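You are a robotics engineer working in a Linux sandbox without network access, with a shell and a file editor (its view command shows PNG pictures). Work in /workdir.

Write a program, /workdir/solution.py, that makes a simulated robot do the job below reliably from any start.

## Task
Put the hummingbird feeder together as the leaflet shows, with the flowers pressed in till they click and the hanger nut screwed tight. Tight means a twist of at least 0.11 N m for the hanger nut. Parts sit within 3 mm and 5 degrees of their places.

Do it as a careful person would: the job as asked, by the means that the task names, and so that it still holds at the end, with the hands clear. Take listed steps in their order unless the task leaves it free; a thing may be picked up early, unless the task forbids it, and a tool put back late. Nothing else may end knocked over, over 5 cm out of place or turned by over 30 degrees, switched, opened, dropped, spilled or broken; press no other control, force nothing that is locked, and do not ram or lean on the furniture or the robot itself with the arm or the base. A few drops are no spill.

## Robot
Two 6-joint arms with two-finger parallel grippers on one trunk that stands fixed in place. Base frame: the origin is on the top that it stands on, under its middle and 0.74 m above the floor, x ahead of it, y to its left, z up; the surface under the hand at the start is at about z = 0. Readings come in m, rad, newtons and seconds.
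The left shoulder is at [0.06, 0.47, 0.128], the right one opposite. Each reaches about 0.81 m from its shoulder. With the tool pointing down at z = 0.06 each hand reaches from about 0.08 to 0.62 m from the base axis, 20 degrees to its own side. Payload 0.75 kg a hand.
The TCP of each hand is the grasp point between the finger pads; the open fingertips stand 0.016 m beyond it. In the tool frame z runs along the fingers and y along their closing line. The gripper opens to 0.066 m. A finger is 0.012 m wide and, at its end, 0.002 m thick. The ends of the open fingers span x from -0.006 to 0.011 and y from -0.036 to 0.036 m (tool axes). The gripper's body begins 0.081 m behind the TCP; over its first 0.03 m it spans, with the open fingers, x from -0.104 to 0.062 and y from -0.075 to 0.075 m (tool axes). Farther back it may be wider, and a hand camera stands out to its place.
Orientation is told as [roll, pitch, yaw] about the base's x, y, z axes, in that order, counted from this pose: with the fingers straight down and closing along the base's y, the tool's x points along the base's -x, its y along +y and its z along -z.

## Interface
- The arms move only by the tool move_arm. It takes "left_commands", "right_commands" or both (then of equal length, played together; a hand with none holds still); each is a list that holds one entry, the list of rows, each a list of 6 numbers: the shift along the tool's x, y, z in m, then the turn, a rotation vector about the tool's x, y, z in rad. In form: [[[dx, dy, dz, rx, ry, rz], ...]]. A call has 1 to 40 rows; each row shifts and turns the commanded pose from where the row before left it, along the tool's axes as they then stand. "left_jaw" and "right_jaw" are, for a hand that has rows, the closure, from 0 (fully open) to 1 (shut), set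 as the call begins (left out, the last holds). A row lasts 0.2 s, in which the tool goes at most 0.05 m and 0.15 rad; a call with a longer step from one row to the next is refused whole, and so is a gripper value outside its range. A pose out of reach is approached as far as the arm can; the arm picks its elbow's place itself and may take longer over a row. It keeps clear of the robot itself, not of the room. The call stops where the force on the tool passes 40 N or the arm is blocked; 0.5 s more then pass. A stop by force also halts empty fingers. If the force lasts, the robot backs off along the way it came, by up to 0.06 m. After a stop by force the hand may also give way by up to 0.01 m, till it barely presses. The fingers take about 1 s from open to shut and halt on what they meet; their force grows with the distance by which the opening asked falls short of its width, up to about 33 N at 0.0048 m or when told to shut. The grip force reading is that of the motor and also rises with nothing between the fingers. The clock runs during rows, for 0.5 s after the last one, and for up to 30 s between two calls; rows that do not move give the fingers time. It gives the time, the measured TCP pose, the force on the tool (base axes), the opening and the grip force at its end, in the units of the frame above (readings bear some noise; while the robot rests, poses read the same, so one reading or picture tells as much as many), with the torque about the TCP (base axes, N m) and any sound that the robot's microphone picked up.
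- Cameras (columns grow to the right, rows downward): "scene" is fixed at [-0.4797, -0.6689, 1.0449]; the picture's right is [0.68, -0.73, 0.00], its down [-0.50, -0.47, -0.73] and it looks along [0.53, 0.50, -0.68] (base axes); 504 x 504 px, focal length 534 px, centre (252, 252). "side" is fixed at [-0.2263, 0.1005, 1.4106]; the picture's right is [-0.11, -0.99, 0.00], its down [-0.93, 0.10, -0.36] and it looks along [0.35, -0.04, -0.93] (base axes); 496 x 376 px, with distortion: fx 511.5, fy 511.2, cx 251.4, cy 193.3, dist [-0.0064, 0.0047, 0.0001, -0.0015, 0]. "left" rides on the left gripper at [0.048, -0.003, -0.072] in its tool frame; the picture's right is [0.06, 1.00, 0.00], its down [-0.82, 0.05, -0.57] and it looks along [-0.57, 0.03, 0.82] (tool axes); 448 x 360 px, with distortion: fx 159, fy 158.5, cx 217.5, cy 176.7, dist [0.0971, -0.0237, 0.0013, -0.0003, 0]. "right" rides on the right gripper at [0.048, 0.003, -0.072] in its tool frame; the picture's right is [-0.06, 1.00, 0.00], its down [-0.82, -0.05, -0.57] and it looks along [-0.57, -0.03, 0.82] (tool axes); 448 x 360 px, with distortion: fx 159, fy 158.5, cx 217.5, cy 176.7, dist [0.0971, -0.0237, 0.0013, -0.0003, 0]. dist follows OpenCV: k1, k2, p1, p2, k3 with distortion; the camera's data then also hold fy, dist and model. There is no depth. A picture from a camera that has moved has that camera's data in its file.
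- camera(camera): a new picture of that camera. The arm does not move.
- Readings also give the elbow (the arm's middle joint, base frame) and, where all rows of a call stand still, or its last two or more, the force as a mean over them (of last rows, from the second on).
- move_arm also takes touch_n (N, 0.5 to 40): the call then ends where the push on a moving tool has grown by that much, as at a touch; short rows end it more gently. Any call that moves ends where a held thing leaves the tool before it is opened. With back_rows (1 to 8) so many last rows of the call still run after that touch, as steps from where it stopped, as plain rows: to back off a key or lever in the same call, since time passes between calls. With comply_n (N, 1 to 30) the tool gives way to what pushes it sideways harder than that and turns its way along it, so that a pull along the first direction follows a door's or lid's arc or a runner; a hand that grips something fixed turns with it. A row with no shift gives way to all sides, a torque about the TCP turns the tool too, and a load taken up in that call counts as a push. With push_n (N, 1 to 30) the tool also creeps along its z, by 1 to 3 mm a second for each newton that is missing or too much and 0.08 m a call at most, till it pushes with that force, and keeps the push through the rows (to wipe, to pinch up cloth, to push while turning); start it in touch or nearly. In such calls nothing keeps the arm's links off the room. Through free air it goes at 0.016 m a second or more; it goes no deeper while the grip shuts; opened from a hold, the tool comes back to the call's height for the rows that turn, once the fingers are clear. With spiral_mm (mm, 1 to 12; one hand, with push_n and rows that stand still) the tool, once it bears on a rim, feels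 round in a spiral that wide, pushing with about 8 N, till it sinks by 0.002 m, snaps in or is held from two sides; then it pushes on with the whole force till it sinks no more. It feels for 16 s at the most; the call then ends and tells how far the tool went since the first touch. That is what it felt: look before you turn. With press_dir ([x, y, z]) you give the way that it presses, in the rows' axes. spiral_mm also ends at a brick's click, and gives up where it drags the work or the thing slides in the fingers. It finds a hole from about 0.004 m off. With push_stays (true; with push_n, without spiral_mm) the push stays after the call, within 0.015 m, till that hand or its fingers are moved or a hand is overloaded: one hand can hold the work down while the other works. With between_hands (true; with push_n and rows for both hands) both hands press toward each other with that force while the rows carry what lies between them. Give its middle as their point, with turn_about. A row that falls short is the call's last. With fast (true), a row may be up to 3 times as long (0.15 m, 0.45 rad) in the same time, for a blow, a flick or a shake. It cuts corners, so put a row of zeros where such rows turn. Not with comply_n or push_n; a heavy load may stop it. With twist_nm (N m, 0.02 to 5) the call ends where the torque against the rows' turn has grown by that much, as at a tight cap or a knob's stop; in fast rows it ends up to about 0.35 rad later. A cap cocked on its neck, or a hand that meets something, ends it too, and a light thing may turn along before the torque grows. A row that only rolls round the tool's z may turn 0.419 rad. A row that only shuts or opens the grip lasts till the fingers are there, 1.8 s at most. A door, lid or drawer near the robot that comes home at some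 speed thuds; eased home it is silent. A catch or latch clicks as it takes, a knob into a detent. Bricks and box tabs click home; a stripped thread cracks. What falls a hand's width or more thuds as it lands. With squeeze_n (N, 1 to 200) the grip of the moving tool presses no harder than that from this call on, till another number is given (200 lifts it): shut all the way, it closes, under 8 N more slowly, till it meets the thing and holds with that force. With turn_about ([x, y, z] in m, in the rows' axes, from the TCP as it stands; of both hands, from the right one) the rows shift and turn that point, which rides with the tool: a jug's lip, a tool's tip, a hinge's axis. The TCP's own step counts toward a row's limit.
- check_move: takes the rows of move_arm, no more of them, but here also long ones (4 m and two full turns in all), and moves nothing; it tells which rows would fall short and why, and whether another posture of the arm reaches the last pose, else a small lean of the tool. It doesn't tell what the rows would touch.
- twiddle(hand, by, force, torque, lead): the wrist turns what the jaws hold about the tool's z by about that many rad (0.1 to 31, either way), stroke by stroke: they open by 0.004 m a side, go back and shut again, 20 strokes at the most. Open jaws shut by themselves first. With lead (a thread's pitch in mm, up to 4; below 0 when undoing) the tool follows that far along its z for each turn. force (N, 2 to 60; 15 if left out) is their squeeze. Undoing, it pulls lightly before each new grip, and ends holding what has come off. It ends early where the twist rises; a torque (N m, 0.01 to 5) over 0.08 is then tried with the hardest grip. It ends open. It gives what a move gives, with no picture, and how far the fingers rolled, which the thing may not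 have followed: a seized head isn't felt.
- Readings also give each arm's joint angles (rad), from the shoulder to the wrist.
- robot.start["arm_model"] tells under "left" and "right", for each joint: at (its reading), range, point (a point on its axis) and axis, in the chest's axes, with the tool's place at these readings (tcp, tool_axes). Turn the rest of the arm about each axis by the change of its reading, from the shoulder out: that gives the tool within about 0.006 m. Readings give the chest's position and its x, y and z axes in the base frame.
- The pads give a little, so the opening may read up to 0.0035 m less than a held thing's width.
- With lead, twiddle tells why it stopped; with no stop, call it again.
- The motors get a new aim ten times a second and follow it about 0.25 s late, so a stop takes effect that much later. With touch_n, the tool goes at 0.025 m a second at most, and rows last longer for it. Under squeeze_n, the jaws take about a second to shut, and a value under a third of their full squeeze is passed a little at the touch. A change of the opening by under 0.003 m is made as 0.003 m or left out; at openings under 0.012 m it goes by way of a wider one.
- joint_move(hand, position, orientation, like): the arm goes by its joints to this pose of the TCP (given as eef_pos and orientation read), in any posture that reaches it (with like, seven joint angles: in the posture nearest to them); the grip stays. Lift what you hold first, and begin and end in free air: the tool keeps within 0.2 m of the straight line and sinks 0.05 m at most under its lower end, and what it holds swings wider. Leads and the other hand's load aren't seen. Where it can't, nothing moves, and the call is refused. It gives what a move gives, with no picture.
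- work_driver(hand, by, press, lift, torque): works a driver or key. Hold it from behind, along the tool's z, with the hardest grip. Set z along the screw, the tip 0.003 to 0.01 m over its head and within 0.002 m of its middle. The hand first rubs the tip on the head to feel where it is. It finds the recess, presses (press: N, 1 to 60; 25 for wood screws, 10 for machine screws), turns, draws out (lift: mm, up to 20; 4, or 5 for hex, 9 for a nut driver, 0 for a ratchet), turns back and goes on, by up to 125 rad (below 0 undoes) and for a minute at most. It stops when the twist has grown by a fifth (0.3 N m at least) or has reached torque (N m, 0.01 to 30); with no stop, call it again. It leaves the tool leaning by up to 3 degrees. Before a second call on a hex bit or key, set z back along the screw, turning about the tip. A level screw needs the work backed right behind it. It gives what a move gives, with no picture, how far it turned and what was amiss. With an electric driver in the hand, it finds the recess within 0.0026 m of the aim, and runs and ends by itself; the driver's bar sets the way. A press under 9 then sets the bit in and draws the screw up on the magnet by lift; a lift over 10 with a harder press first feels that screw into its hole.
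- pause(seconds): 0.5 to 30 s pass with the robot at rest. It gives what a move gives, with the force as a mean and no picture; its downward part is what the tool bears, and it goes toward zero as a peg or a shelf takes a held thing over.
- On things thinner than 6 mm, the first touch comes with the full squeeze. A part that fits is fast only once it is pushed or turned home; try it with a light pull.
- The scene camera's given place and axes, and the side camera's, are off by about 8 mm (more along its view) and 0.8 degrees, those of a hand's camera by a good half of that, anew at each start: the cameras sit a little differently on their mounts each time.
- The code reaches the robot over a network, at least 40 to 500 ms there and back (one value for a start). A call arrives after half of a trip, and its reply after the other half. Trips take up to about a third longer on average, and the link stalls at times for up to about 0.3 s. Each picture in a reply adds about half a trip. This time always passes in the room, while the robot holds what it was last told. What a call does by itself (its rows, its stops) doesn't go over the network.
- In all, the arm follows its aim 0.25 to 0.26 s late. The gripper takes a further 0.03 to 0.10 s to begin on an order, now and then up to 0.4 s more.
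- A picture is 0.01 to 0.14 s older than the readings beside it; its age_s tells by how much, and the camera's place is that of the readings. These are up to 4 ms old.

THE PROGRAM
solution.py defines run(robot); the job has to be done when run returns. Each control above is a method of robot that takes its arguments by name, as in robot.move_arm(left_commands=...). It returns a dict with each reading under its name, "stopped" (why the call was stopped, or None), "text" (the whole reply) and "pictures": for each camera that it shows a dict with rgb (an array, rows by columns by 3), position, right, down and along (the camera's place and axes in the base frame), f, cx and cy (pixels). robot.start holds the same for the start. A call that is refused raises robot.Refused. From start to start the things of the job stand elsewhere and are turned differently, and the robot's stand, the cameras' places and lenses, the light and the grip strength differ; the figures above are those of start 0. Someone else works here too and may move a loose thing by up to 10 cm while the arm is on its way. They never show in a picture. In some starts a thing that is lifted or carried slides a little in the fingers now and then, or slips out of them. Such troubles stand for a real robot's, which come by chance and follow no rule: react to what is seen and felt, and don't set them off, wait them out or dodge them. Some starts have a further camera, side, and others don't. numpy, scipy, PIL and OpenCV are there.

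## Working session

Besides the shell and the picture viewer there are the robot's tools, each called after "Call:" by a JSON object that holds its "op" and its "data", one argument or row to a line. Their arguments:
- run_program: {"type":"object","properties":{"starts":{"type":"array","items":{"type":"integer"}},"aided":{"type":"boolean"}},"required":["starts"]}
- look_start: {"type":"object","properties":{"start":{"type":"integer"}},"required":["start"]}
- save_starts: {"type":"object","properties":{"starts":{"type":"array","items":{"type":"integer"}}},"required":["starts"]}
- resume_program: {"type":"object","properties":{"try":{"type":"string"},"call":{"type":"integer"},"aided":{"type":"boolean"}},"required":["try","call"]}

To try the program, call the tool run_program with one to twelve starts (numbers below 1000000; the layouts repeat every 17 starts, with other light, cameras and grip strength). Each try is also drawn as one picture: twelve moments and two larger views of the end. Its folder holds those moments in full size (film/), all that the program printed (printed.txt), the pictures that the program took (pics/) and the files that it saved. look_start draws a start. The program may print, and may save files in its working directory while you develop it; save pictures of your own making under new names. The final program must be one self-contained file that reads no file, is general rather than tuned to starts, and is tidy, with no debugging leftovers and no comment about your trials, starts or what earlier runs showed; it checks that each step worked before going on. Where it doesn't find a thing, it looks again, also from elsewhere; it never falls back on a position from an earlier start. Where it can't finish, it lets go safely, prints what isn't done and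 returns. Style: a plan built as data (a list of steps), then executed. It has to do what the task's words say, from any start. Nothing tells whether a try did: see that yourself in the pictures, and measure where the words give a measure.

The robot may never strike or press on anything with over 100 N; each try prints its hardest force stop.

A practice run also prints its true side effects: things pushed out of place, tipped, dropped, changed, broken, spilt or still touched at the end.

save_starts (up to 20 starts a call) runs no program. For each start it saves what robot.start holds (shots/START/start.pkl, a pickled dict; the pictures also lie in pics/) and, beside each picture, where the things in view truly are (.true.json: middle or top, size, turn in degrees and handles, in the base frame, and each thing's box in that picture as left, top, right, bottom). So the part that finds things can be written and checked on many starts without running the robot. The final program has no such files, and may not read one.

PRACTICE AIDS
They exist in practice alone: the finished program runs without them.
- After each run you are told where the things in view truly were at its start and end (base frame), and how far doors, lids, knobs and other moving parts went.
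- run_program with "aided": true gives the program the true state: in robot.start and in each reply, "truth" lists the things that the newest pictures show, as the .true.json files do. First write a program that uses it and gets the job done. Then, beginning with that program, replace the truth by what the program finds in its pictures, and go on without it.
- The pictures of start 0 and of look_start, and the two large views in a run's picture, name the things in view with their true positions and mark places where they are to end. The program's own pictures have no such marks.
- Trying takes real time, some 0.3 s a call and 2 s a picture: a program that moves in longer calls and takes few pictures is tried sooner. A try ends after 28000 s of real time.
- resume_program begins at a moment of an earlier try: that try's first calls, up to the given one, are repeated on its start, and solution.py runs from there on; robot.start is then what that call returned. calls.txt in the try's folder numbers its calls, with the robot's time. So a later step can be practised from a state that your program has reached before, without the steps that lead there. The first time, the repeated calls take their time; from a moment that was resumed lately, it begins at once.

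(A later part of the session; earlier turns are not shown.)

Call:
{"op": "run_program", "data": {
  "starts": [61,62,63,64,65,66,67,68,69,70,71,72],
  "aided": true
}}

```text
start 61: the program ran to its end; ended at 1245 s after 902 calls; force stops 0; side effects: none; picture: runs/036_start61/film.png
truly, at the start (base frame, m): feeder basin middle [0.351, 0.037, 0.097], turned -99.0 degrees; feeder cover middle [0.224, 0.286, 0.014], turned -3.0 degrees; nectar tube middle [0.475, 0.333, 0.043], turned 176.0 degrees; tube stopper middle [0.325, 0.453, 0.009], turned 12.0 degrees; rain shade middle [0.392, -0.18, 0.021], turned 95.0 degrees; ant moat middle [0.168, -0.344, 0.011], turned 53.0 degrees; feeding flower middle [0.177, 0.173, 0.013], turned 7.0 degrees; feeding flower middle [0.201, -0.414, 0.013], turned 99.0 degrees; feeding flower middle [0.209, -0.074, 0.013], turned -24.0 degrees; feeding flower middle [0.27, -0.421, 0.013], turned 92.0 degrees; feeding flower middle [0.511, -0.109, 0.013], turned -74.0 degrees; hanger nut middle [0.096, -0.282, 0.014], turned 108.0 degrees; flower rack middle [0.26, -0.185, 0.011], turned -90.0 degrees; leaflet middle [0.63, 0.159, 0.133], turned -92.0 degrees
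truly, at the end (base frame, m): feeder basin middle [0.335, 0.072, 0.097], turned 163.0 degrees; feeder cover middle [0.335, 0.073, 0.032], turned -55.0 degrees; nectar tube middle [0.335, 0.073, 0.073], turned -142.0 degrees; tube stopper middle [0.336, 0.072, 0.117], turned -139.0 degrees; rain shade middle [0.336, 0.072, 0.139], turned 167.0 degrees; ant moat middle [0.336, 0.071, 0.171], turned -24.0 degrees; feeding flower middle [0.374, 0.044, 0.033], turned -83.0 degrees; feeding flower middle [0.32, 0.027, 0.033], turned 10.0 degrees; feeding flower middle [0.287, 0.073, 0.033], turned -179.0 degrees; feeding flower middle [0.374, 0.1, 0.033], turned 180.0 degrees; feeding flower middle [0.321, 0.118, 0.033], turned 134.0 degrees; hanger nut middle [0.336, 0.072, 0.2], turned 78.0 degrees
#65 Setback: the cover slipped out of the fingers
The feeder is put together.

start 62: the program ran to its end; ended at 1460 s after 952 calls; force stops 0; side effects: none; picture: runs/036_start62/film.png
truly, at the start (base frame, m): feeder basin middle [0.38, 0.022, 0.097], turned -97.0 degrees; feeder cover middle [0.17, 0.227, 0.014], turned -75.0 degrees; nectar tube middle [0.37, 0.271, 0.043], turned 50.0 degrees; tube stopper middle [0.328, 0.411, 0.009], turned 78.0 degrees; rain shade middle [0.562, -0.252, 0.021], turned 12.0 degrees; ant moat middle [0.364, -0.324, 0.011], turned -164.0 degrees; feeding flower middle [0.225, 0.063, 0.013], turned -82.0 degrees; feeding flower middle [0.349, -0.201, 0.013], turned -49.0 degrees; feeding flower middle [0.187, -0.171, 0.013], turned 50.0 degrees; feeding flower middle [0.307, -0.451, 0.013], turned -21.0 degrees; feeding flower middle [0.17, -0.269, 0.009], turned -9.0 degrees; hanger nut middle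 [0.067, -0.282, 0.014], turned -93.0 degrees; flower rack middle [0.253, -0.206, 0.011], turned -89.0 degrees; leaflet middle [0.624, 0.231, 0.133], turned -86.0 degrees
truly, at the end (base frame, m): feeder basin middle [0.315, 0.063, 0.097], turned 49.0 degrees; feeder cover middle [0.316, 0.062, 0.032], turned 120.0 degrees; nectar tube middle [0.315, 0.062, 0.073], turned -14.0 degrees; tube stopper middle [0.314, 0.062, 0.117], turned -110.0 degrees; rain shade middle [0.314, 0.062, 0.139], turned 10.0 degrees; ant moat middle [0.314, 0.062, 0.171], turned 150.0 degrees; feeding flower middle [0.274, 0.039, 0.033], turned 75.0 degrees; feeding flower middle [0.326, 0.015, 0.033], turned 38.0 degrees; feeding flower middle [0.336, 0.106, 0.033], turned -5.0 degrees; feeding flower middle [0.281, 0.095, 0.033], turned -150.0 degrees; feeding flower middle [0.364, 0.057, 0.033], turned -4.0 degrees; hanger nut middle [0.315, 0.062, 0.2], turned 151.0 degrees
#486 Setback: the basin slipped out of the fingers
The feeder is put together.

start 63: the program ran to its end; ended at 1289 s after 829 calls; force stops 0; side effects: none; picture: runs/036_start63/film.png
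truly, at the start (base frame, m): feeder basin middle [0.4, 0.06, 0.097], turned -104.0 degrees; feeder cover middle [0.197, 0.31, 0.014], turned -155.0 degrees; nectar tube middle [0.224, 0.071, 0.043], turned 76.0 degrees; tube stopper middle [0.363, 0.341, 0.009], turned 127.0 degrees; rain shade middle [0.415, -0.203, 0.021], turned -41.0 degrees; ant moat middle [0.313, -0.451, 0.011], turned -22.0 degrees; feeding flower middle [0.244, 0.164, 0.013], turned -105.0 degrees; feeding flower middle [0.207, -0.016, 0.013], turned 67.0 degrees; feeding flower middle [0.241, -0.43, 0.013], turned -53.0 degrees; feeding flower middle [0.467, -0.358, 0.013], turned 51.0 degrees; feeding flower middle [0.325, -0.383, 0.013], turned -2.0 degrees; hanger nut middle [0.179, -0.204, 0.014], turned 167.0 degrees; flower rack middle [0.26, -0.185, 0.011], turned -90.0 degrees; leaflet middle [0.637, 0.261, 0.133], turned -89.0 degrees
truly, at the end (base frame, m): feeder basin middle [0.365, 0.11, 0.097], turned -67.0 degrees; feeder cover middle [0.365, 0.112, 0.032], turned -68.0 degrees; nectar tube middle [0.365, 0.111, 0.073], turned 72.0 degrees; tube stopper middle [0.366, 0.111, 0.117], turned 163.0 degrees; rain shade middle [0.366, 0.11, 0.139], turned 8.0 degrees; ant moat middle [0.365, 0.111, 0.171], turned -148.0 degrees; feeding flower middle [0.362, 0.16, 0.033], turned -39.0 degrees; feeding flower middle [0.34, 0.071, 0.033], turned -51.0 degrees; feeding flower middle [0.41, 0.13, 0.033], turned 1.0 degrees; feeding flower middle [0.396, 0.075, 0.033], turned 105.0 degrees; feeding flower middle [0.319, 0.124, 0.033], turned -111.0 degrees; hanger nut middle [0.365, 0.111, 0.2], turned 76.0 degrees
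The feeder is put together.

start 64: the program ran to its end; ended at 1081 s after 806 calls; force stops 0; side effects: none; picture: runs/036_start64/film.png
truly, at the start (base frame, m): feeder basin middle [0.336, -0.05, 0.097], turned -88.0 degrees; feeder cover middle [0.241, 0.206, 0.014], turned -178.0 degrees; nectar tube middle [0.371, 0.099, 0.043], turned -129.0 degrees; tube stopper middle [0.328, 0.406, 0.009], turned -105.0 degrees; rain shade middle [0.375, -0.288, 0.021], turned -172.0 degrees; ant moat middle [0.2, -0.508, 0.011], turned 71.0 degrees; feeding flower middle [0.204, -0.391, 0.013], turned -120.0 degrees; feeding flower middle [0.175, 0.014, 0.013], turned -40.0 degrees; feeding flower middle [0.383, -0.463, 0.013], turned -60.0 degrees; feeding flower middle [0.118, -0.357, 0.013], turned 74.0 degrees; feeding flower middle [0.269, -0.45, 0.013], turned -23.0 degrees; hanger nut middle [0.196, -0.088, 0.014], turned 96.0 degrees; flower rack middle [0.21, -0.235, 0.011], turned -90.0 degrees; leaflet middle [0.56, 0.065, 0.133], turned -89.0 degrees
truly, at the end (base frame, m): feeder basin middle [0.385, -0.138, 0.097], turned -154.0 degrees; feeder cover middle [0.386, -0.139, 0.032], turned -154.0 degrees; nectar tube middle [0.386, -0.138, 0.073], turned -164.0 degrees; tube stopper middle [0.386, -0.137, 0.117], turned -129.0 degrees; rain shade middle [0.386, -0.137, 0.139], turned -137.0 degrees; ant moat middle [0.387, -0.137, 0.171], turned 4.0 degrees; feeding flower middle [0.352, -0.172, 0.033], turned 119.0 degrees; feeding flower middle [0.433, -0.132, 0.033], turned -28.0 degrees; feeding flower middle [0.407, -0.182, 0.033], turned 166.0 degrees; feeding flower middle [0.394, -0.091, 0.033], turned 91.0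 degrees; feeding flower middle [0.343, -0.116, 0.033], turned 67.0 degrees; hanger nut middle [0.386, -0.137, 0.2], turned 38.0 degrees; flower rack middle [0.21, -0.235, 0.011], turned -90.0 degrees
The feeder is put together.

start 65: the program ran to its end; ended at 1454 s after 843 calls; force stops 0; side effects: none; picture: runs/036_start65/film.png
truly, at the start (base frame, m): feeder basin middle [0.355, 0.059, 0.097], turned -90.0 degrees; feeder cover middle [0.249, 0.387, 0.014], turned -109.0 degrees; nectar tube middle [0.174, 0.105, 0.043], turned -93.0 degrees; tube stopper middle [0.175, 0.219, 0.009], turned -107.0 degrees; rain shade middle [0.414, -0.165, 0.021], turned -85.0 degrees; ant moat middle [0.443, -0.336, 0.011], turned 32.0 degrees; feeding flower middle [0.164, 0.038, 0.013], turned -19.0 degrees; feeding flower middle [0.483, -0.017, 0.013], turned -157.0 degrees; feeding flower middle [0.27, -0.357, 0.013], turned -131.0 degrees; feeding flower middle [0.367, -0.279, 0.013], turned 13.0 degrees; feeding flower middle [0.181, -0.026, 0.013], turned -131.0 degrees; hanger nut middle [0.049, -0.192, 0.014], turned -43.0 degrees; flower rack middle [0.26, -0.135, 0.011], turned -90.0 degrees; leaflet middle [0.601, 0.264, 0.133], turned -102.0 degrees
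truly, at the end (base frame, m): feeder basin middle [0.341, 0.073, 0.097], turned 170.0 degrees; feeder cover middle [0.342, 0.073, 0.032], turned 163.0 degrees; nectar tube middle [0.342, 0.073, 0.073], turned -55.0 degrees; tube stopper middle [0.342, 0.073, 0.117], turned 6.0 degrees; rain shade middle [0.341, 0.073, 0.139], turned -7.0 degrees; ant moat middle [0.342, 0.072, 0.171], turned -149.0 degrees; feeding flower middle [0.326, 0.118, 0.033], turned 119.0 degrees; feeding flower middle [0.294, 0.072, 0.033], turned 135.0 degrees; feeding flower middle [0.328, 0.027, 0.033], turned -168.0 degrees; feeding flower middle [0.38, 0.102, 0.033], turned 145.0 degrees; feeding flower middle [0.381, 0.046, 0.033], turned 134.0 degrees; hanger nut middle [0.342, 0.072, 0.2], turned -9.0 degrees
The feeder is put together.

start 66: the program ran to its end; ended at 1208 s after 860 calls; force stops 0; side effects: none; picture: runs/036_start66/film.png
truly, at the start (base frame, m): feeder basin middle [0.34, 0.127, 0.097], turned -98.0 degrees; feeder cover middle [0.372, 0.387, 0.014], turned -44.0 degrees; nectar tube middle [0.224, 0.394, 0.043], turned 136.0 degrees; tube stopper middle [0.116, 0.258, 0.009], turned 10.0 degrees; rain shade middle [0.582, -0.097, 0.021], turned 82.0 degrees; ant moat middle [0.43, -0.242, 0.011], turned 21.0 degrees; feeding flower middle [0.185, 0.149, 0.013], turned -66.0 degrees; feeding flower middle [0.167, -0.121, 0.013], turned -60.0 degrees; feeding flower middle [0.508, 0.023, 0.013], turned 10.0 degrees; feeding flower middle [0.314, -0.203, 0.013], turned -151.0 degrees; feeding flower middle [0.338, -0.143, 0.013], turned -158.0 degrees; hanger nut middle [0.101, -0.157, 0.014], turned 104.0 degrees; flower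 rack middle [0.26, -0.085, 0.011], turned -90.0 degrees; leaflet middle [0.613, 0.328, 0.133], turned -89.0 degrees
truly, at the end (base frame, m): feeder basin middle [0.299, 0.098, 0.101], turned 19.0 degrees; feeder cover middle [0.297, 0.095, 0.036], turned 17.0 degrees; nectar tube middle [0.299, 0.097, 0.077], turned -158.0 degrees; tube stopper middle [0.299, 0.099, 0.121], turned 129.0 degrees; rain shade middle [0.299, 0.1, 0.143], turned 144.0 degrees; ant moat middle [0.3, 0.101, 0.174], turned 32.0 degrees; feeding flower middle [0.249, 0.096, 0.037], turned 95.0 degrees; feeding flower middle [0.283, 0.141, 0.034], turned -3.0 degrees; feeding flower middle [0.336, 0.122, 0.034], turned -168.0 degrees; feeding flower middle [0.281, 0.05, 0.039], turned 143.0 degrees; feeding flower middle [0.335, 0.066, 0.037], turned 127.0 degrees; hanger nut middle [0.301, 0.103, 0.204], turned -135.0 degrees
The feeder is put together.

start 67: the program ran to its end; ended at 1527 s after 1023 calls; force stops 0; side effects: none; picture: runs/036_start67/film.png
truly, at the start (base frame, m): feeder basin middle [0.41, 0.121, 0.097], turned -94.0 degrees; feeder cover middle [0.241, 0.33, 0.014], turned 26.0 degrees; nectar tube middle [0.417, 0.279, 0.043], turned -121.0 degrees; tube stopper middle [0.442, 0.459, 0.009], turned -69.0 degrees; rain shade middle [0.5, -0.111, 0.021], turned 97.0 degrees; ant moat middle [0.14, -0.344, 0.011], turned -89.0 degrees; feeding flower middle [0.165, 0.159, 0.013], turned 173.0 degrees; feeding flower middle [0.265, 0.148, 0.013], turned -67.0 degrees; feeding flower middle [0.459, -0.265, 0.013], turned -125.0 degrees; feeding flower middle [0.277, -0.33, 0.013], turned 52.0 degrees; feeding flower middle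 [0.189, -0.061, 0.013], turned -173.0 degrees; hanger nut middle [0.39, -0.301, 0.014], turned -33.0 degrees; leaflet middle [0.629, 0.301, 0.133], turned -91.0 degrees
truly, at the end (base frame, m): feeder basin middle [0.413, 0.119, 0.097], turned -73.0 degrees; feeder cover middle [0.414, 0.12, 0.032], turned -144.0 degrees; nectar tube middle [0.414, 0.12, 0.073], turned -51.0 degrees; tube stopper middle [0.413, 0.119, 0.117], turned 171.0 degrees; rain shade middle [0.413, 0.12, 0.139], turned -179.0 degrees; ant moat middle [0.413, 0.12, 0.171], turned -108.0 degrees; feeding flower middle [0.413, 0.168, 0.033], turned -5.0 degrees; feeding flower middle [0.386, 0.081, 0.033], turned -51.0 degrees; feeding flower middle [0.442, 0.081, 0.033], turned -89.0 degrees; feeding flower middle [0.459, 0.135, 0.033], turned 53.0 degrees; feeding flower middle [0.368, 0.134, 0.033], turned -53.0 degrees; hanger nut middle [0.413, 0.12, 0.2], turned -79.0 degrees
#434 Setback: the flower doesn't go in
The feeder is put together.

start 68: the program ran to its end; ended at 1371 s after 845 calls; force stops 0; side effects: none; picture: runs/036_start68/film.png
truly, at the start (base frame, m): feeder basin middle [0.361, 0.018, 0.097], turned -89.0 degrees; feeder cover middle [0.385, 0.259, 0.014], turned -126.0 degrees; nectar tube middle [0.229, 0.282, 0.043], turned -33.0 degrees; tube stopper middle [0.215, 0.419, 0.009], turned 100.0 degrees; rain shade middle [0.513, -0.276, 0.021], turned 132.0 degrees; ant moat middle [0.167, -0.239, 0.011], turned 109.0 degrees; feeding flower middle [0.18, -0.147, 0.013], turned 135.0 degrees; feeding flower middle [0.17, -0.326, 0.013], turned -78.0 degrees; feeding flower middle [0.365, -0.368, 0.013], turned -115.0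 degrees; feeding flower middle [0.504, -0.061, 0.013], turned -60.0 degrees; feeding flower middle [0.322, -0.294, 0.013], turned -163.0 degrees; hanger nut middle [0.278, -0.418, 0.014], turned -64.0 degrees; flower rack middle [0.26, -0.185, 0.011], turned -90.0 degrees; leaflet middle [0.628, 0.239, 0.133], turned -93.0 degrees
truly, at the end (base frame, m): feeder basin middle [0.361, 0.081, 0.097], turned 71.0 degrees; feeder cover middle [0.361, 0.08, 0.032], turned -3.0 degrees; nectar tube middle [0.361, 0.08, 0.073], turned 1.0 degrees; tube stopper middle [0.361, 0.08, 0.117], turned -135.0 degrees; rain shade middle [0.361, 0.08, 0.139], turned 171.0 degrees; ant moat middle [0.361, 0.08, 0.171], turned -123.0 degrees; feeding flower middle [0.408, 0.092, 0.033], turned 134.0 degrees; feeding flower middle [0.317, 0.097, 0.033], turned 125.0 degrees; feeding flower middle [0.331, 0.042, 0.033], turned -118.0 degrees; feeding flower middle [0.364, 0.128, 0.033], turned 124.0 degrees; feeding flower middle [0.387, 0.039, 0.033], turned 94.0 degrees; hanger nut middle [0.36, 0.08, 0.2], turned 41.0 degrees
The feeder is put together.

start 69: the program ran to its end; ended at 1204 s after 868 calls; force stops 0; side effects: none; picture: runs/036_start69/film.png
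truly, at the start (base frame, m): feeder basin middle [0.355, -0.141, 0.097], turned -90.0 degrees; feeder cover middle [0.373, 0.092, 0.014], turned -126.0 degrees; nectar tube middle [0.183, 0.058, 0.043], turned -111.0 degrees; tube stopper middle [0.205, 0.238, 0.009], turned -110.0 degrees; rain shade middle [0.524, -0.349, 0.021], turned -91.0 degrees; ant moat middle [0.361, -0.496, 0.011], turned 85.0 degrees; feeding flower middle [0.172, -0.094, 0.013], turned 96.0 degrees; feeding flower middle [0.42, -0.521, 0.013], turned 0.0 degrees; feeding flower middle [0.465, -0.476, 0.013], turned 167.0 degrees; feeding flower middle [0.478, -0.231, 0.013], turned 109.0 degrees; feeding flower middle [0.345, -0.298, 0.013], turned -17.0 degrees; hanger nut middle [0.076, -0.239, 0.014], turned -168.0 degrees; flower rack middle [0.248, -0.341, 0.011], turned -89.0 degrees; leaflet middle [0.657, 0.032, 0.133], turned -91.0 degrees
truly, at the end (base frame, m): feeder basin middle [0.29, -0.553, 0.123], turned -130.0 degrees; feeder cover middle [0.252, -0.541, 0.072], turned 150.0 degrees; nectar tube middle [0.276, -0.549, 0.105], turned 7.0 degrees; tube stopper middle [0.302, -0.556, 0.139], turned 76.0 degrees; rain shade middle [0.315, -0.56, 0.156], turned 52.0 degrees; ant moat middle [0.334, -0.565, 0.181], turned 130.0 degrees; feeding flower middle [0.214, -0.536, 0.102], turned -100.0 degrees; feeding flower middle [0.277, -0.573, 0.047], turned -108.0 degrees; feeding flower middle [0.288, -0.518, 0.051], turned 129.0 degrees; feeding flower middle [0.249, -0.495, 0.085], turned 55.0 degrees; feeding flower middle [0.232, -0.584, 0.078], turned -138.0 degrees; hanger nut middle [0.352, -0.57, 0.204], turned 19.0 degrees; flower rack middle [0.248, -0.341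, 0.011], turned -89.0 degrees
The feeder is put together.

start 70: the program ran to its end; ended at 1113 s after 802 calls; force stops 0; side effects: none; picture: runs/036_start70/film.png
truly, at the start (base frame, m): feeder basin middle [0.287, 0.017, 0.097], turned -161.0 degrees; feeder cover middle [0.219, 0.345, 0.014], turned 105.0 degrees; nectar tube middle [0.16, 0.188, 0.043], turned -91.0 degrees; tube stopper middle [0.401, 0.265, 0.009], turned 75.0 degrees; rain shade middle [0.373, -0.202, 0.021], turned -177.0 degrees; ant moat middle [0.038, -0.301, 0.011], turned 105.0 degrees; feeding flower middle [0.302, -0.409, 0.013], turned -107.0 degrees; feeding flower middle [0.321, -0.49, 0.013], turned -35.0 degrees; feeding flower middle [0.122, -0.247, 0.013], turned -5.0 degrees; feeding flower middle [0.11, -0.328, 0.013], turned 92.0 degrees; feeding flower middle [0.251, -0.498, 0.013], turned 71.0 degrees; hanger nut middle [0.238, -0.442, 0.014], turned -28.0 degrees; leaflet middle [0.595, 0.149, 0.133], turned -87.0 degrees; flower rack middle [0.21, -0.235, 0.011], turned -90.0 degrees
truly, at the end (base frame, m): feeder basin middle [0.285, 0.044, 0.097], turned -69.0 degrees; feeder cover middle [0.286, 0.044, 0.032], turned -140.0 degrees; nectar tube middle [0.286, 0.044, 0.073], turned -32.0 degrees; tube stopper middle [0.285, 0.044, 0.117], turned 94.0 degrees; rain shade middle [0.285, 0.044, 0.139], turned -169.0 degrees; ant moat middle [0.285, 0.044, 0.171], turned 27.0 degrees; feeding flower middle [0.317, 0.007, 0.033], turned 168.0 degrees; feeding flower middle [0.26, 0.003, 0.033], turned 128.0 degrees; feeding flower middle [0.282, 0.092, 0.033], turned 8.0 degrees; feeding flower middle [0.33, 0.062, 0.033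], turned 84.0 degrees; feeding flower middle [0.239, 0.055, 0.033], turned -146.0 degrees; hanger nut middle [0.285, 0.045, 0.2], turned -122.0 degrees; flower rack middle [0.21, -0.235, 0.011], turned -90.0 degrees
The feeder is put together.

start 71: the program ran to its end; ended at 1331 s after 884 calls; force stops 0; side effects: none; picture: runs/036_start71/film.png
truly, at the start (base frame, m): feeder basin middle [0.394, -0.064, 0.097], turned -75.0 degrees; feeder cover middle [0.167, 0.26, 0.014], turned -112.0 degrees; nectar tube middle [0.344, 0.299, 0.043], turned -81.0 degrees; tube stopper middle [0.355, 0.139, 0.009], turned 0.0 degrees; rain shade middle [0.53, -0.296, 0.021], turned -103.0 degrees; ant moat middle [0.063, -0.231, 0.011], turned 80.0 degrees; feeding flower middle [0.31, -0.394, 0.013], turned 168.0 degrees; feeding flower middle [0.321, -0.524, 0.013], turned -73.0 degrees; feeding flower middle [0.47, -0.444, 0.013], turned -168.0 degrees; feeding flower middle [0.205, -0.186, 0.013], turned 91.0 degrees; feeding flower middle [0.342, -0.327, 0.013], turned -167.0 degrees; hanger nut middle [0.412, -0.507, 0.014], turned -11.0 degrees; flower rack middle [0.26, -0.285, 0.011], turned -90.0 degrees; leaflet middle [0.651, 0.091, 0.133], turned -87.0 degrees
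truly, at the end (base frame, m): feeder basin middle [0.37, -0.077, 0.097], turned -129.0 degrees; feeder cover middle [0.371, -0.077, 0.032], turned -57.0 degrees; nectar tube middle [0.371, -0.077, 0.073], turned 72.0 degrees; tube stopper middle [0.371, -0.077, 0.117], turned -141.0 degrees; rain shade middle [0.371, -0.077, 0.139], turned 73.0 degrees; ant moat middle [0.371, -0.076, 0.171], turned -176.0 degrees; feeding flower middle [0.323, -0.074, 0.033], turned 22.0 degrees; feeding flower middle [0.408, -0.107, 0.033], turned -160.0 degrees; feeding flower middle [0.411, -0.05, 0.033], turned 165.0 degrees; feeding flower middle [0.353, -0.121, 0.033], turned -14.0 degrees; feeding flower middle [0.358, -0.03, 0.033], turned -75.0 degrees; hanger nut middle [0.371, -0.076, 0.2], turned 161.0 degrees; flower rack middle [0.26, -0.285, 0.011], turned -90.0 degrees
#762 Setback: the right wrist was stopped
#784 Setback: the right wrist was stopped
#808 Setback: the right wrist was stopped
#834 Setback: the right wrist was stopped
#857 Setback: the right wrist was stopped
#880 Setback: the right wrist was stopped
Not done: screw the hanger nut tight

start 72: the program ran to its end; ended at 1239 s after 763 calls; force stops 0; side effects: none; picture: runs/036_start72/film.png
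truly, at the start (base frame, m): feeder basin middle [0.267, 0.026, 0.097], turned -89.0 degrees; feeder cover middle [0.205, 0.286, 0.014], turned 9.0 degrees; nectar tube middle [0.226, 0.453, 0.043], turned 165.0 degrees; tube stopper middle [0.344, 0.294, 0.009], turned -90.0 degrees; rain shade middle [0.557, -0.24, 0.021], turned -175.0 degrees; ant moat middle [0.435, -0.453, 0.011], turned 94.0 degrees; feeding flower middle [0.111, -0.286, 0.013], turned -57.0 degrees; feeding flower middle [0.136, -0.054, 0.013], turned 146.0 degrees; feeding flower middle [0.257, -0.14, 0.013], turned 54.0 degrees; feeding flower middle [0.196, -0.452, 0.013], turned -114.0 degrees; feeding flower middle [0.397, -0.14, 0.013], turned -94.0 degrees; hanger nut middle [0.303, -0.382, 0.014], turned -46.0 degrees; flower rack middle [0.287, -0.223, 0.011], turned -99.0 degrees; leaflet middle [0.539, 0.147, 0.133], turned -88.0 degrees
truly, at the end (base frame, m): feeder basin middle [0.261, 0.028, 0.097], turned -9.0 degrees; feeder cover middle [0.261, 0.027, 0.032], turned -153.0 degrees; nectar tube middle [0.261, 0.027, 0.073], turned -106.0 degrees; tube stopper middle [0.261, 0.028, 0.117], turned 151.0 degrees; rain shade middle [0.26, 0.028, 0.139], turned -53.0 degrees; ant moat middle [0.261, 0.028, 0.171], turned -38.0 degrees; feeding flower middle [0.227, -0.006, 0.033], turned 147.0 degrees; feeding flower middle [0.218, 0.049, 0.033], turned -124.0 degrees; feeding flower middle [0.283, -0.016, 0.033], turned -173.0 degrees; feeding flower middle [0.269, 0.075, 0.033], turned -71.0 degrees; feeding flower middle [0.308, 0.034, 0.033], turned 119.0 degrees; hanger nut middle [0.26, 0.028, 0.2], turned 126.0 degrees; flower rack middle [0.287, -0.223, 0.011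], turned -99.0 degrees
The feeder is put together.
```

View /workdir/runs/036_start69/film.png

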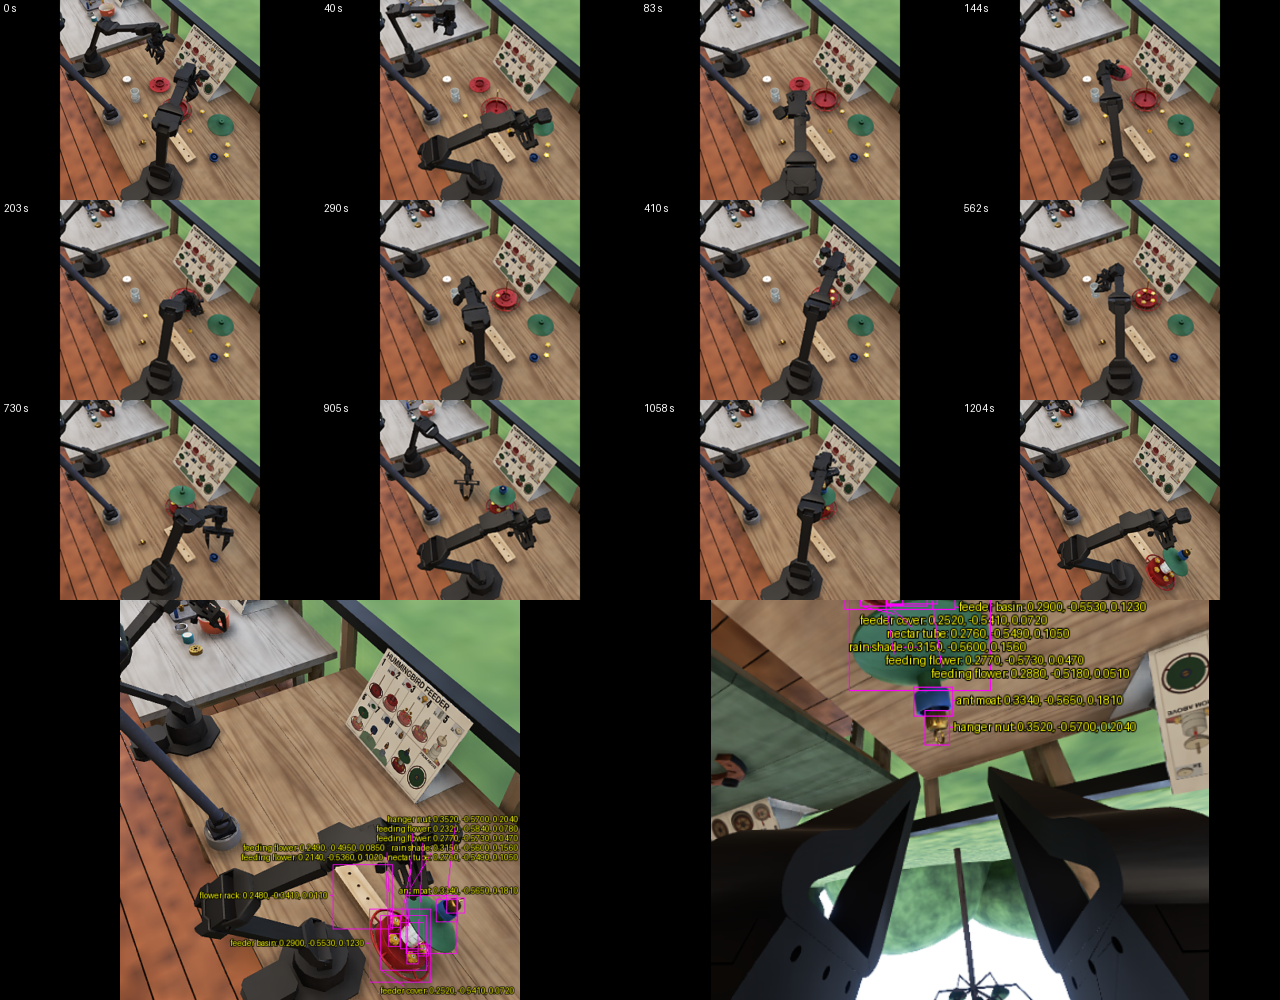

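```bash
cd /workdir/dev; for s in 66 69 71; do echo == $s; grep -n STROKE ../runs/036_start$s/detail.txt | cut -c1-260; done; cat t54.py
```

```text
== 66
154:#623 STROKE push 5 z 208.2: 60 92 79 120 nut@basin p[  0.2  -0.2 187.5] tilt 0.1 az 32 spin 30.0 sup 0.88/1.00 TRUE [341, 132, 206] foot 0.187 tilt 0 [-26.0]
158:#634 STROKE push 5 z 207.0: 79 100 100 90 nut@basin p[  0.1  -0.2 186.8] tilt 0.1 az 67 spin 30.0 sup 0.92/1.00 TRUE [341, 132, 205] foot 0.186 tilt 0 [-26.0]
162:#650 STROKE push 5 z 207.3: 58 110 41 81 nut@basin p[  0.1  -0.2 186.1] tilt 0.1 az 86 spin 30.0 sup 0.92/1.00 TRUE [341, 132, 204] foot 0.185 tilt 0 [-26.0]
166:#661 STROKE push 5 z 206.5: 99 71 82 82 nut@basin p[  0.1  -0.3 185.2] tilt 0.2 az 97 spin 30.0 sup 0.93/1.00 TRUE [340, 132, 203] foot 0.184 tilt 0 [-26.0]
170:#672 STROKE push 5 z 205.5: 79 94 34 101 nut@basin p[  0.1  -0.2 184.4] tilt 0.2 az 96 spin 30.0 sup 0.91/1.00 TRUE [340, 133, 202] foot 0.184 tilt 0 [-27.0]
174:#701 STROKE push 5 z 204.1: 53 75 98 66 124 80 62 72 76 83 93 55 92 110 112 97 103 88 81 66 nut@basin p[  0.1  -0.2 183.5] tilt 0.3 az 100 spin 30.0 sup 0.91/1.00 TRUE [341, 133, 201] foot 0.183 tilt 0 [-26.0]
178:#728 STROKE push 5 z 202.5: 106 59 89 98 69 87 34 60 89 98 17 105 87 78 100 116 81 83 114 66 nut@basin p[  0.1  -0.2 182.7] tilt 0.3 az 103 spin 30.0 sup 0.97/1.00 TRUE [341, 133, 200] foot 0.182 tilt 0 [-27.0]
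182:#740 STROKE push 5 z 203.0: 125 128 324 279 nut@basin p[  0.1  -0.2 182.6] tilt 0.3 az 105 spin 30.0 sup 0.94/1.00 TRUE [341, 134, 201] foot 0.182 tilt 0 [-29.0]
186:#762 STROKE push 24 z 187.4: 74 100 139 127 130 76 77 96 91 106 123 86 nut@basin p[  0.2  -0.2 182.5] tilt 0.4 az 107 spin 30.0 sup 0.95/1.00 TRUE [340, 134, 200] foot 0.181 tilt 0 [-29.0]
190:#784 STROKE push 24 z 187.1: 112 104 131 106 94 101 79 229 206 nut@basin p[  0.1  -0.2 182.5] tilt 0.4 az 108 spin 30.0 sup 0.96/0.34 TRUE [340, 133, 200] foot 0.181 tilt 0 [24.0]
194:#798 STROKE push 24 z 186.8: 247 274 nut@basin p[  0.   -0.2 182.6] tilt 0.5 az 110 spin 30.0 sup 0.81/0.35 TRUE [341, 133, 200] foot 0.181 tilt 0 [64.0]
198:#821 STROKE push 10 z 190.5: 85 71 43 53 83 64 104 49 54 49 33 51 nut@basin p[ -0.   -0.2 182.5] tilt 0.5 az 110 spin 30.0 sup 0.84/0.35 TRUE [339, 132, 202] foot 0.183 tilt 2 [17.0]
202:#844 STROKE push 10 z 191.6: 79 91 52 133 160 222 227 271 180 363 nut@basin p[ -0.1  -0.3 182.5] tilt 0.6 az 114 spin 30.0 sup 0.89/0.33 TRUE [338, 130, 200] foot 0.182 tilt 0 [28.0]
== 69
172:#677 STROKE push 5 z 208.2: 99 79 67 79 nut@basin p[  0.1   0.  187.4] tilt 0.0 az 99 spin -30.0 sup 0.90/1.00 TRUE [391, -137, 206] foot 0.187 tilt 0 [53.0]
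176:#690 STROKE push 5 z 207.6: 119 86 84 76 nut@basin p[  0.    0.  186.6] tilt 0.0 az 162 spin -30.0 sup 0.85/1.00 TRUE [391, -137, 205] foot 0.186 tilt 0 [53.0]
180:#701 STROKE push 5 z 207.6: 115 89 73 75 nut@basin p[ -0.    0.  185.9] tilt 0.1 az 170 spin -30.0 sup 0.83/1.00 TRUE [391, -137, 204] foot 0.185 tilt 0 [53.0]
184:#712 STROKE push 5 z 206.9: 68 72 100 56 nut@basin p[ -0.1   0.1 185.1] tilt 0.1 az 156 spin -30.0 sup 0.90/1.00 TRUE [391, -138, 203] foot 0.184 tilt 0 [53.0]
188:#723 STROKE push 5 z 206.4: 107 91 100 85 nut@basin p[ -0.1   0.1 184.3] tilt 0.1 az 161 spin -30.0 sup 0.91/1.00 TRUE [391, -138, 202] foot 0.183 tilt 0 [53.0]
192:#750 STROKE push 5 z 205.8: 75 61 85 96 92 38 78 39 108 64 40 74 95 84 64 107 73 100 116 94 nut@basin p[ -0.1   0.1 183.4] tilt 0.1 az 170 spin -30.0 sup 0.92/1.00 TRUE [390, -139, 202] foot 0.183 tilt 0 [53.0]
196:#779 STROKE push 5 z 204.0: 68 110 101 102 69 86 93 81 90 90 51 92 58 95 77 113 78 119 93 136 nut@basin p[ -0.1   0.1 182.7] tilt 0.1 az 177 spin -30.0 sup 0.87/1.00 TRUE [392, -138, 200] foot 0.182 tilt 0 [52.0]
200:#798 STROKE push 5 z 203.2: 112 112 164 123 188 204 184 243 278 nut@basin p[ -0.1   0.1 182.4] tilt 0.2 az -175 spin -30.0 sup 0.88/1.00 TRUE [391, -138, 200] foot 0.182 tilt 0 [52.0]
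204:#808 STROKE push 24 z 186.2: 105 30 142 nut@basin p[ -0.1   0.1 182.4] tilt 0.2 az 179 spin -30.0 sup 0.93/1.00 TRUE [391, -138, 200] foot 0.182 tilt 0 [52.0]
208:#833 STROKE push 24 z 185.9: 135 155 136 215 206 221 192 574 762 nut@basin p[ -0.1   0.1 182.4] tilt 0.2 az -175 spin -30.0 sup 0.78/0.34 TRUE [393, -139, 200] foot 0.181 tilt 0 [61.0]
212:#851 STROKE push 10 z 188.0: 67 89 138 134 273 260 nut@basin p[ -0.2   0.1 182.3] tilt 0.2 az -173 spin -30.0 sup 0.84/0.34 TRUE [390, -141, 201] foot 0.182 tilt 0 [72.0]
== 71
155:#623 STROKE push 5 z 208.8: 89 54 57 64 nut@basin p[ -0.1   0.1 187.1] tilt 0.1 az -126 spin 6.0 sup 0.93/1.00 TRUE [398, -140, 206] foot 0.187 tilt 0 [71.0]
159:#636 STROKE push 5 z 206.8: 126 118 91 129 nut@basin p[ -0.1   0.1 186.5] tilt 0.1 az -133 spin 6.0 sup 0.92/1.00 TRUE [397, -140, 205] foot 0.186 tilt 0 [71.0]
163:#648 STROKE push 5 z 205.6: 88 59 101 116 nut@basin p[ -0.2   0.1 185.8] tilt 0.2 az -140 spin 6.0 sup 0.91/1.00 TRUE [397, -141, 204] foot 0.185 tilt 0 [70.0]
167:#659 STROKE push 5 z 205.0: 99 50 73 80 nut@basin p[ -0.2   0.  184.9] tilt 0.2 az -139 spin 6.0 sup 0.91/1.00 TRUE [397, -141, 203] foot 0.184 tilt 0 [70.0]
171:#677 STROKE push 5 z 204.7: 81 120 122 112 83 127 87 65 nut@basin p[ -0.3   0.1 184.1] tilt 0.2 az -143 spin 6.0 sup 0.92/1.00 TRUE [396, -142, 202] foot 0.184 tilt 0 [70.0]
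175:#706 STROKE push 5 z 204.7: 60 90 117 112 85 75 112 87 88 69 106 103 89 74 73 106 131 95 105 100 nut@basin p[ -0.3   0.1 183.4] tilt 0.2 az -145 spin 6.0 sup 0.89/1.00 TRUE [396, -142, 202] foot 0.183 tilt 0 [70.0]
179:#737 STROKE push 5 z 201.6: 104 78 107 93 88 80 103 92 77 92 61 85 81 103 104 97 97 82 103 140 nut@basin p[ -0.3   0.1 182.5] tilt 0.3 az -143 spin 6.0 sup 0.93/1.00 TRUE [397, -142, 201] foot 0.182 tilt 0 [69.0]
183:#762 STROKE push 5 z 200.2: 143 91 58 112 178 264 184 218 225 269 159 163 159 198 117 105 nut@basin p[ -0.3   0.1 182.2] tilt 0.3 az -142 spin 6.0 sup 0.90/1.00 TRUE [409, -122, 203] foot 0.184 tilt 3 [50.0]
190:#784 STROKE push 5 z 201.2: 380 327 330 259 182 61 nut@basin p[ -0.4   0.  182. ] tilt 0.4 az -144 spin 6.0 sup 0.91/1.00 TRUE [401, -111, 201] foot 0.182 tilt 0 [-1.0]
197:#808 STROKE push 5 z 199.0: 371 229 174 146 nut@basin p[ -0.4   0.  182. ] tilt 0.5 az -143 spin 6.0 sup 0.96/1.00 TRUE [393, -98, 203] foot 0.183 tilt 2 [-22.0]
204:#834 STROKE push 5 z 198.7: 401 372 208 -21 425 186 160 157 nut@basin p[ -0.4   0.  182. ] tilt 0.6 az -145 spin 6.0 sup 0.89/1.00 TRUE [395, -87, 203] foot 0.183 tilt 3 [-74.0]
211:#857 STROKE push 5 z 198.2: 389 181 299 50 108 nut@basin p[ -0.4  -0.  182. ] tilt 0.6 az -141 spin 6.0 sup 0.92/1.00 TRUE [380, -79, 201] foot 0.182 tilt 1 [-94.0]
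218:#880 STROKE push 5 z 199.4: 398 178 323 203 176 nut@basin p[ -0.4  -0.  182. ] tilt 0.7 az -145 spin 6.0 sup 0.95/1.00 TRUE [372, -68, 203] foot 0.183 tilt 2 [-128.0]
from t53 import *
names=['feeder basin','feeder cover','nectar tube','tube stopper','rain shade','ant moat']
run=sys.argv[1]; a,b=int(sys.argv[2]),int(sys.argv[3])
S=series(run); y0=None
for s in S:
    if not a<=s['n']<=b: continue
    y=np.array([s['tr'][k]['yaw'] if k in s['tr'] else np.nan for k in names])
    if y0 is None: y0=y
    print(s['n'],'w%4d nut%5d tw%4d wid%.1f'%(s['w']/DEG,s['tot'],s['tw']*1e3,s['width']*1e3),'F',s['F'],'M',s['M'][:2],'p',mm(s['p']),'yaws',((y-y0+180)%360-180),'feet',[int(round(1e3*s['tr'][k]['foot_top_z'][0])) for k in names+['hanger nut'] if k in s['tr']],[s['tr'][k]['tilt'] for k in names+['hanger nut'] if k in s['tr']])
```

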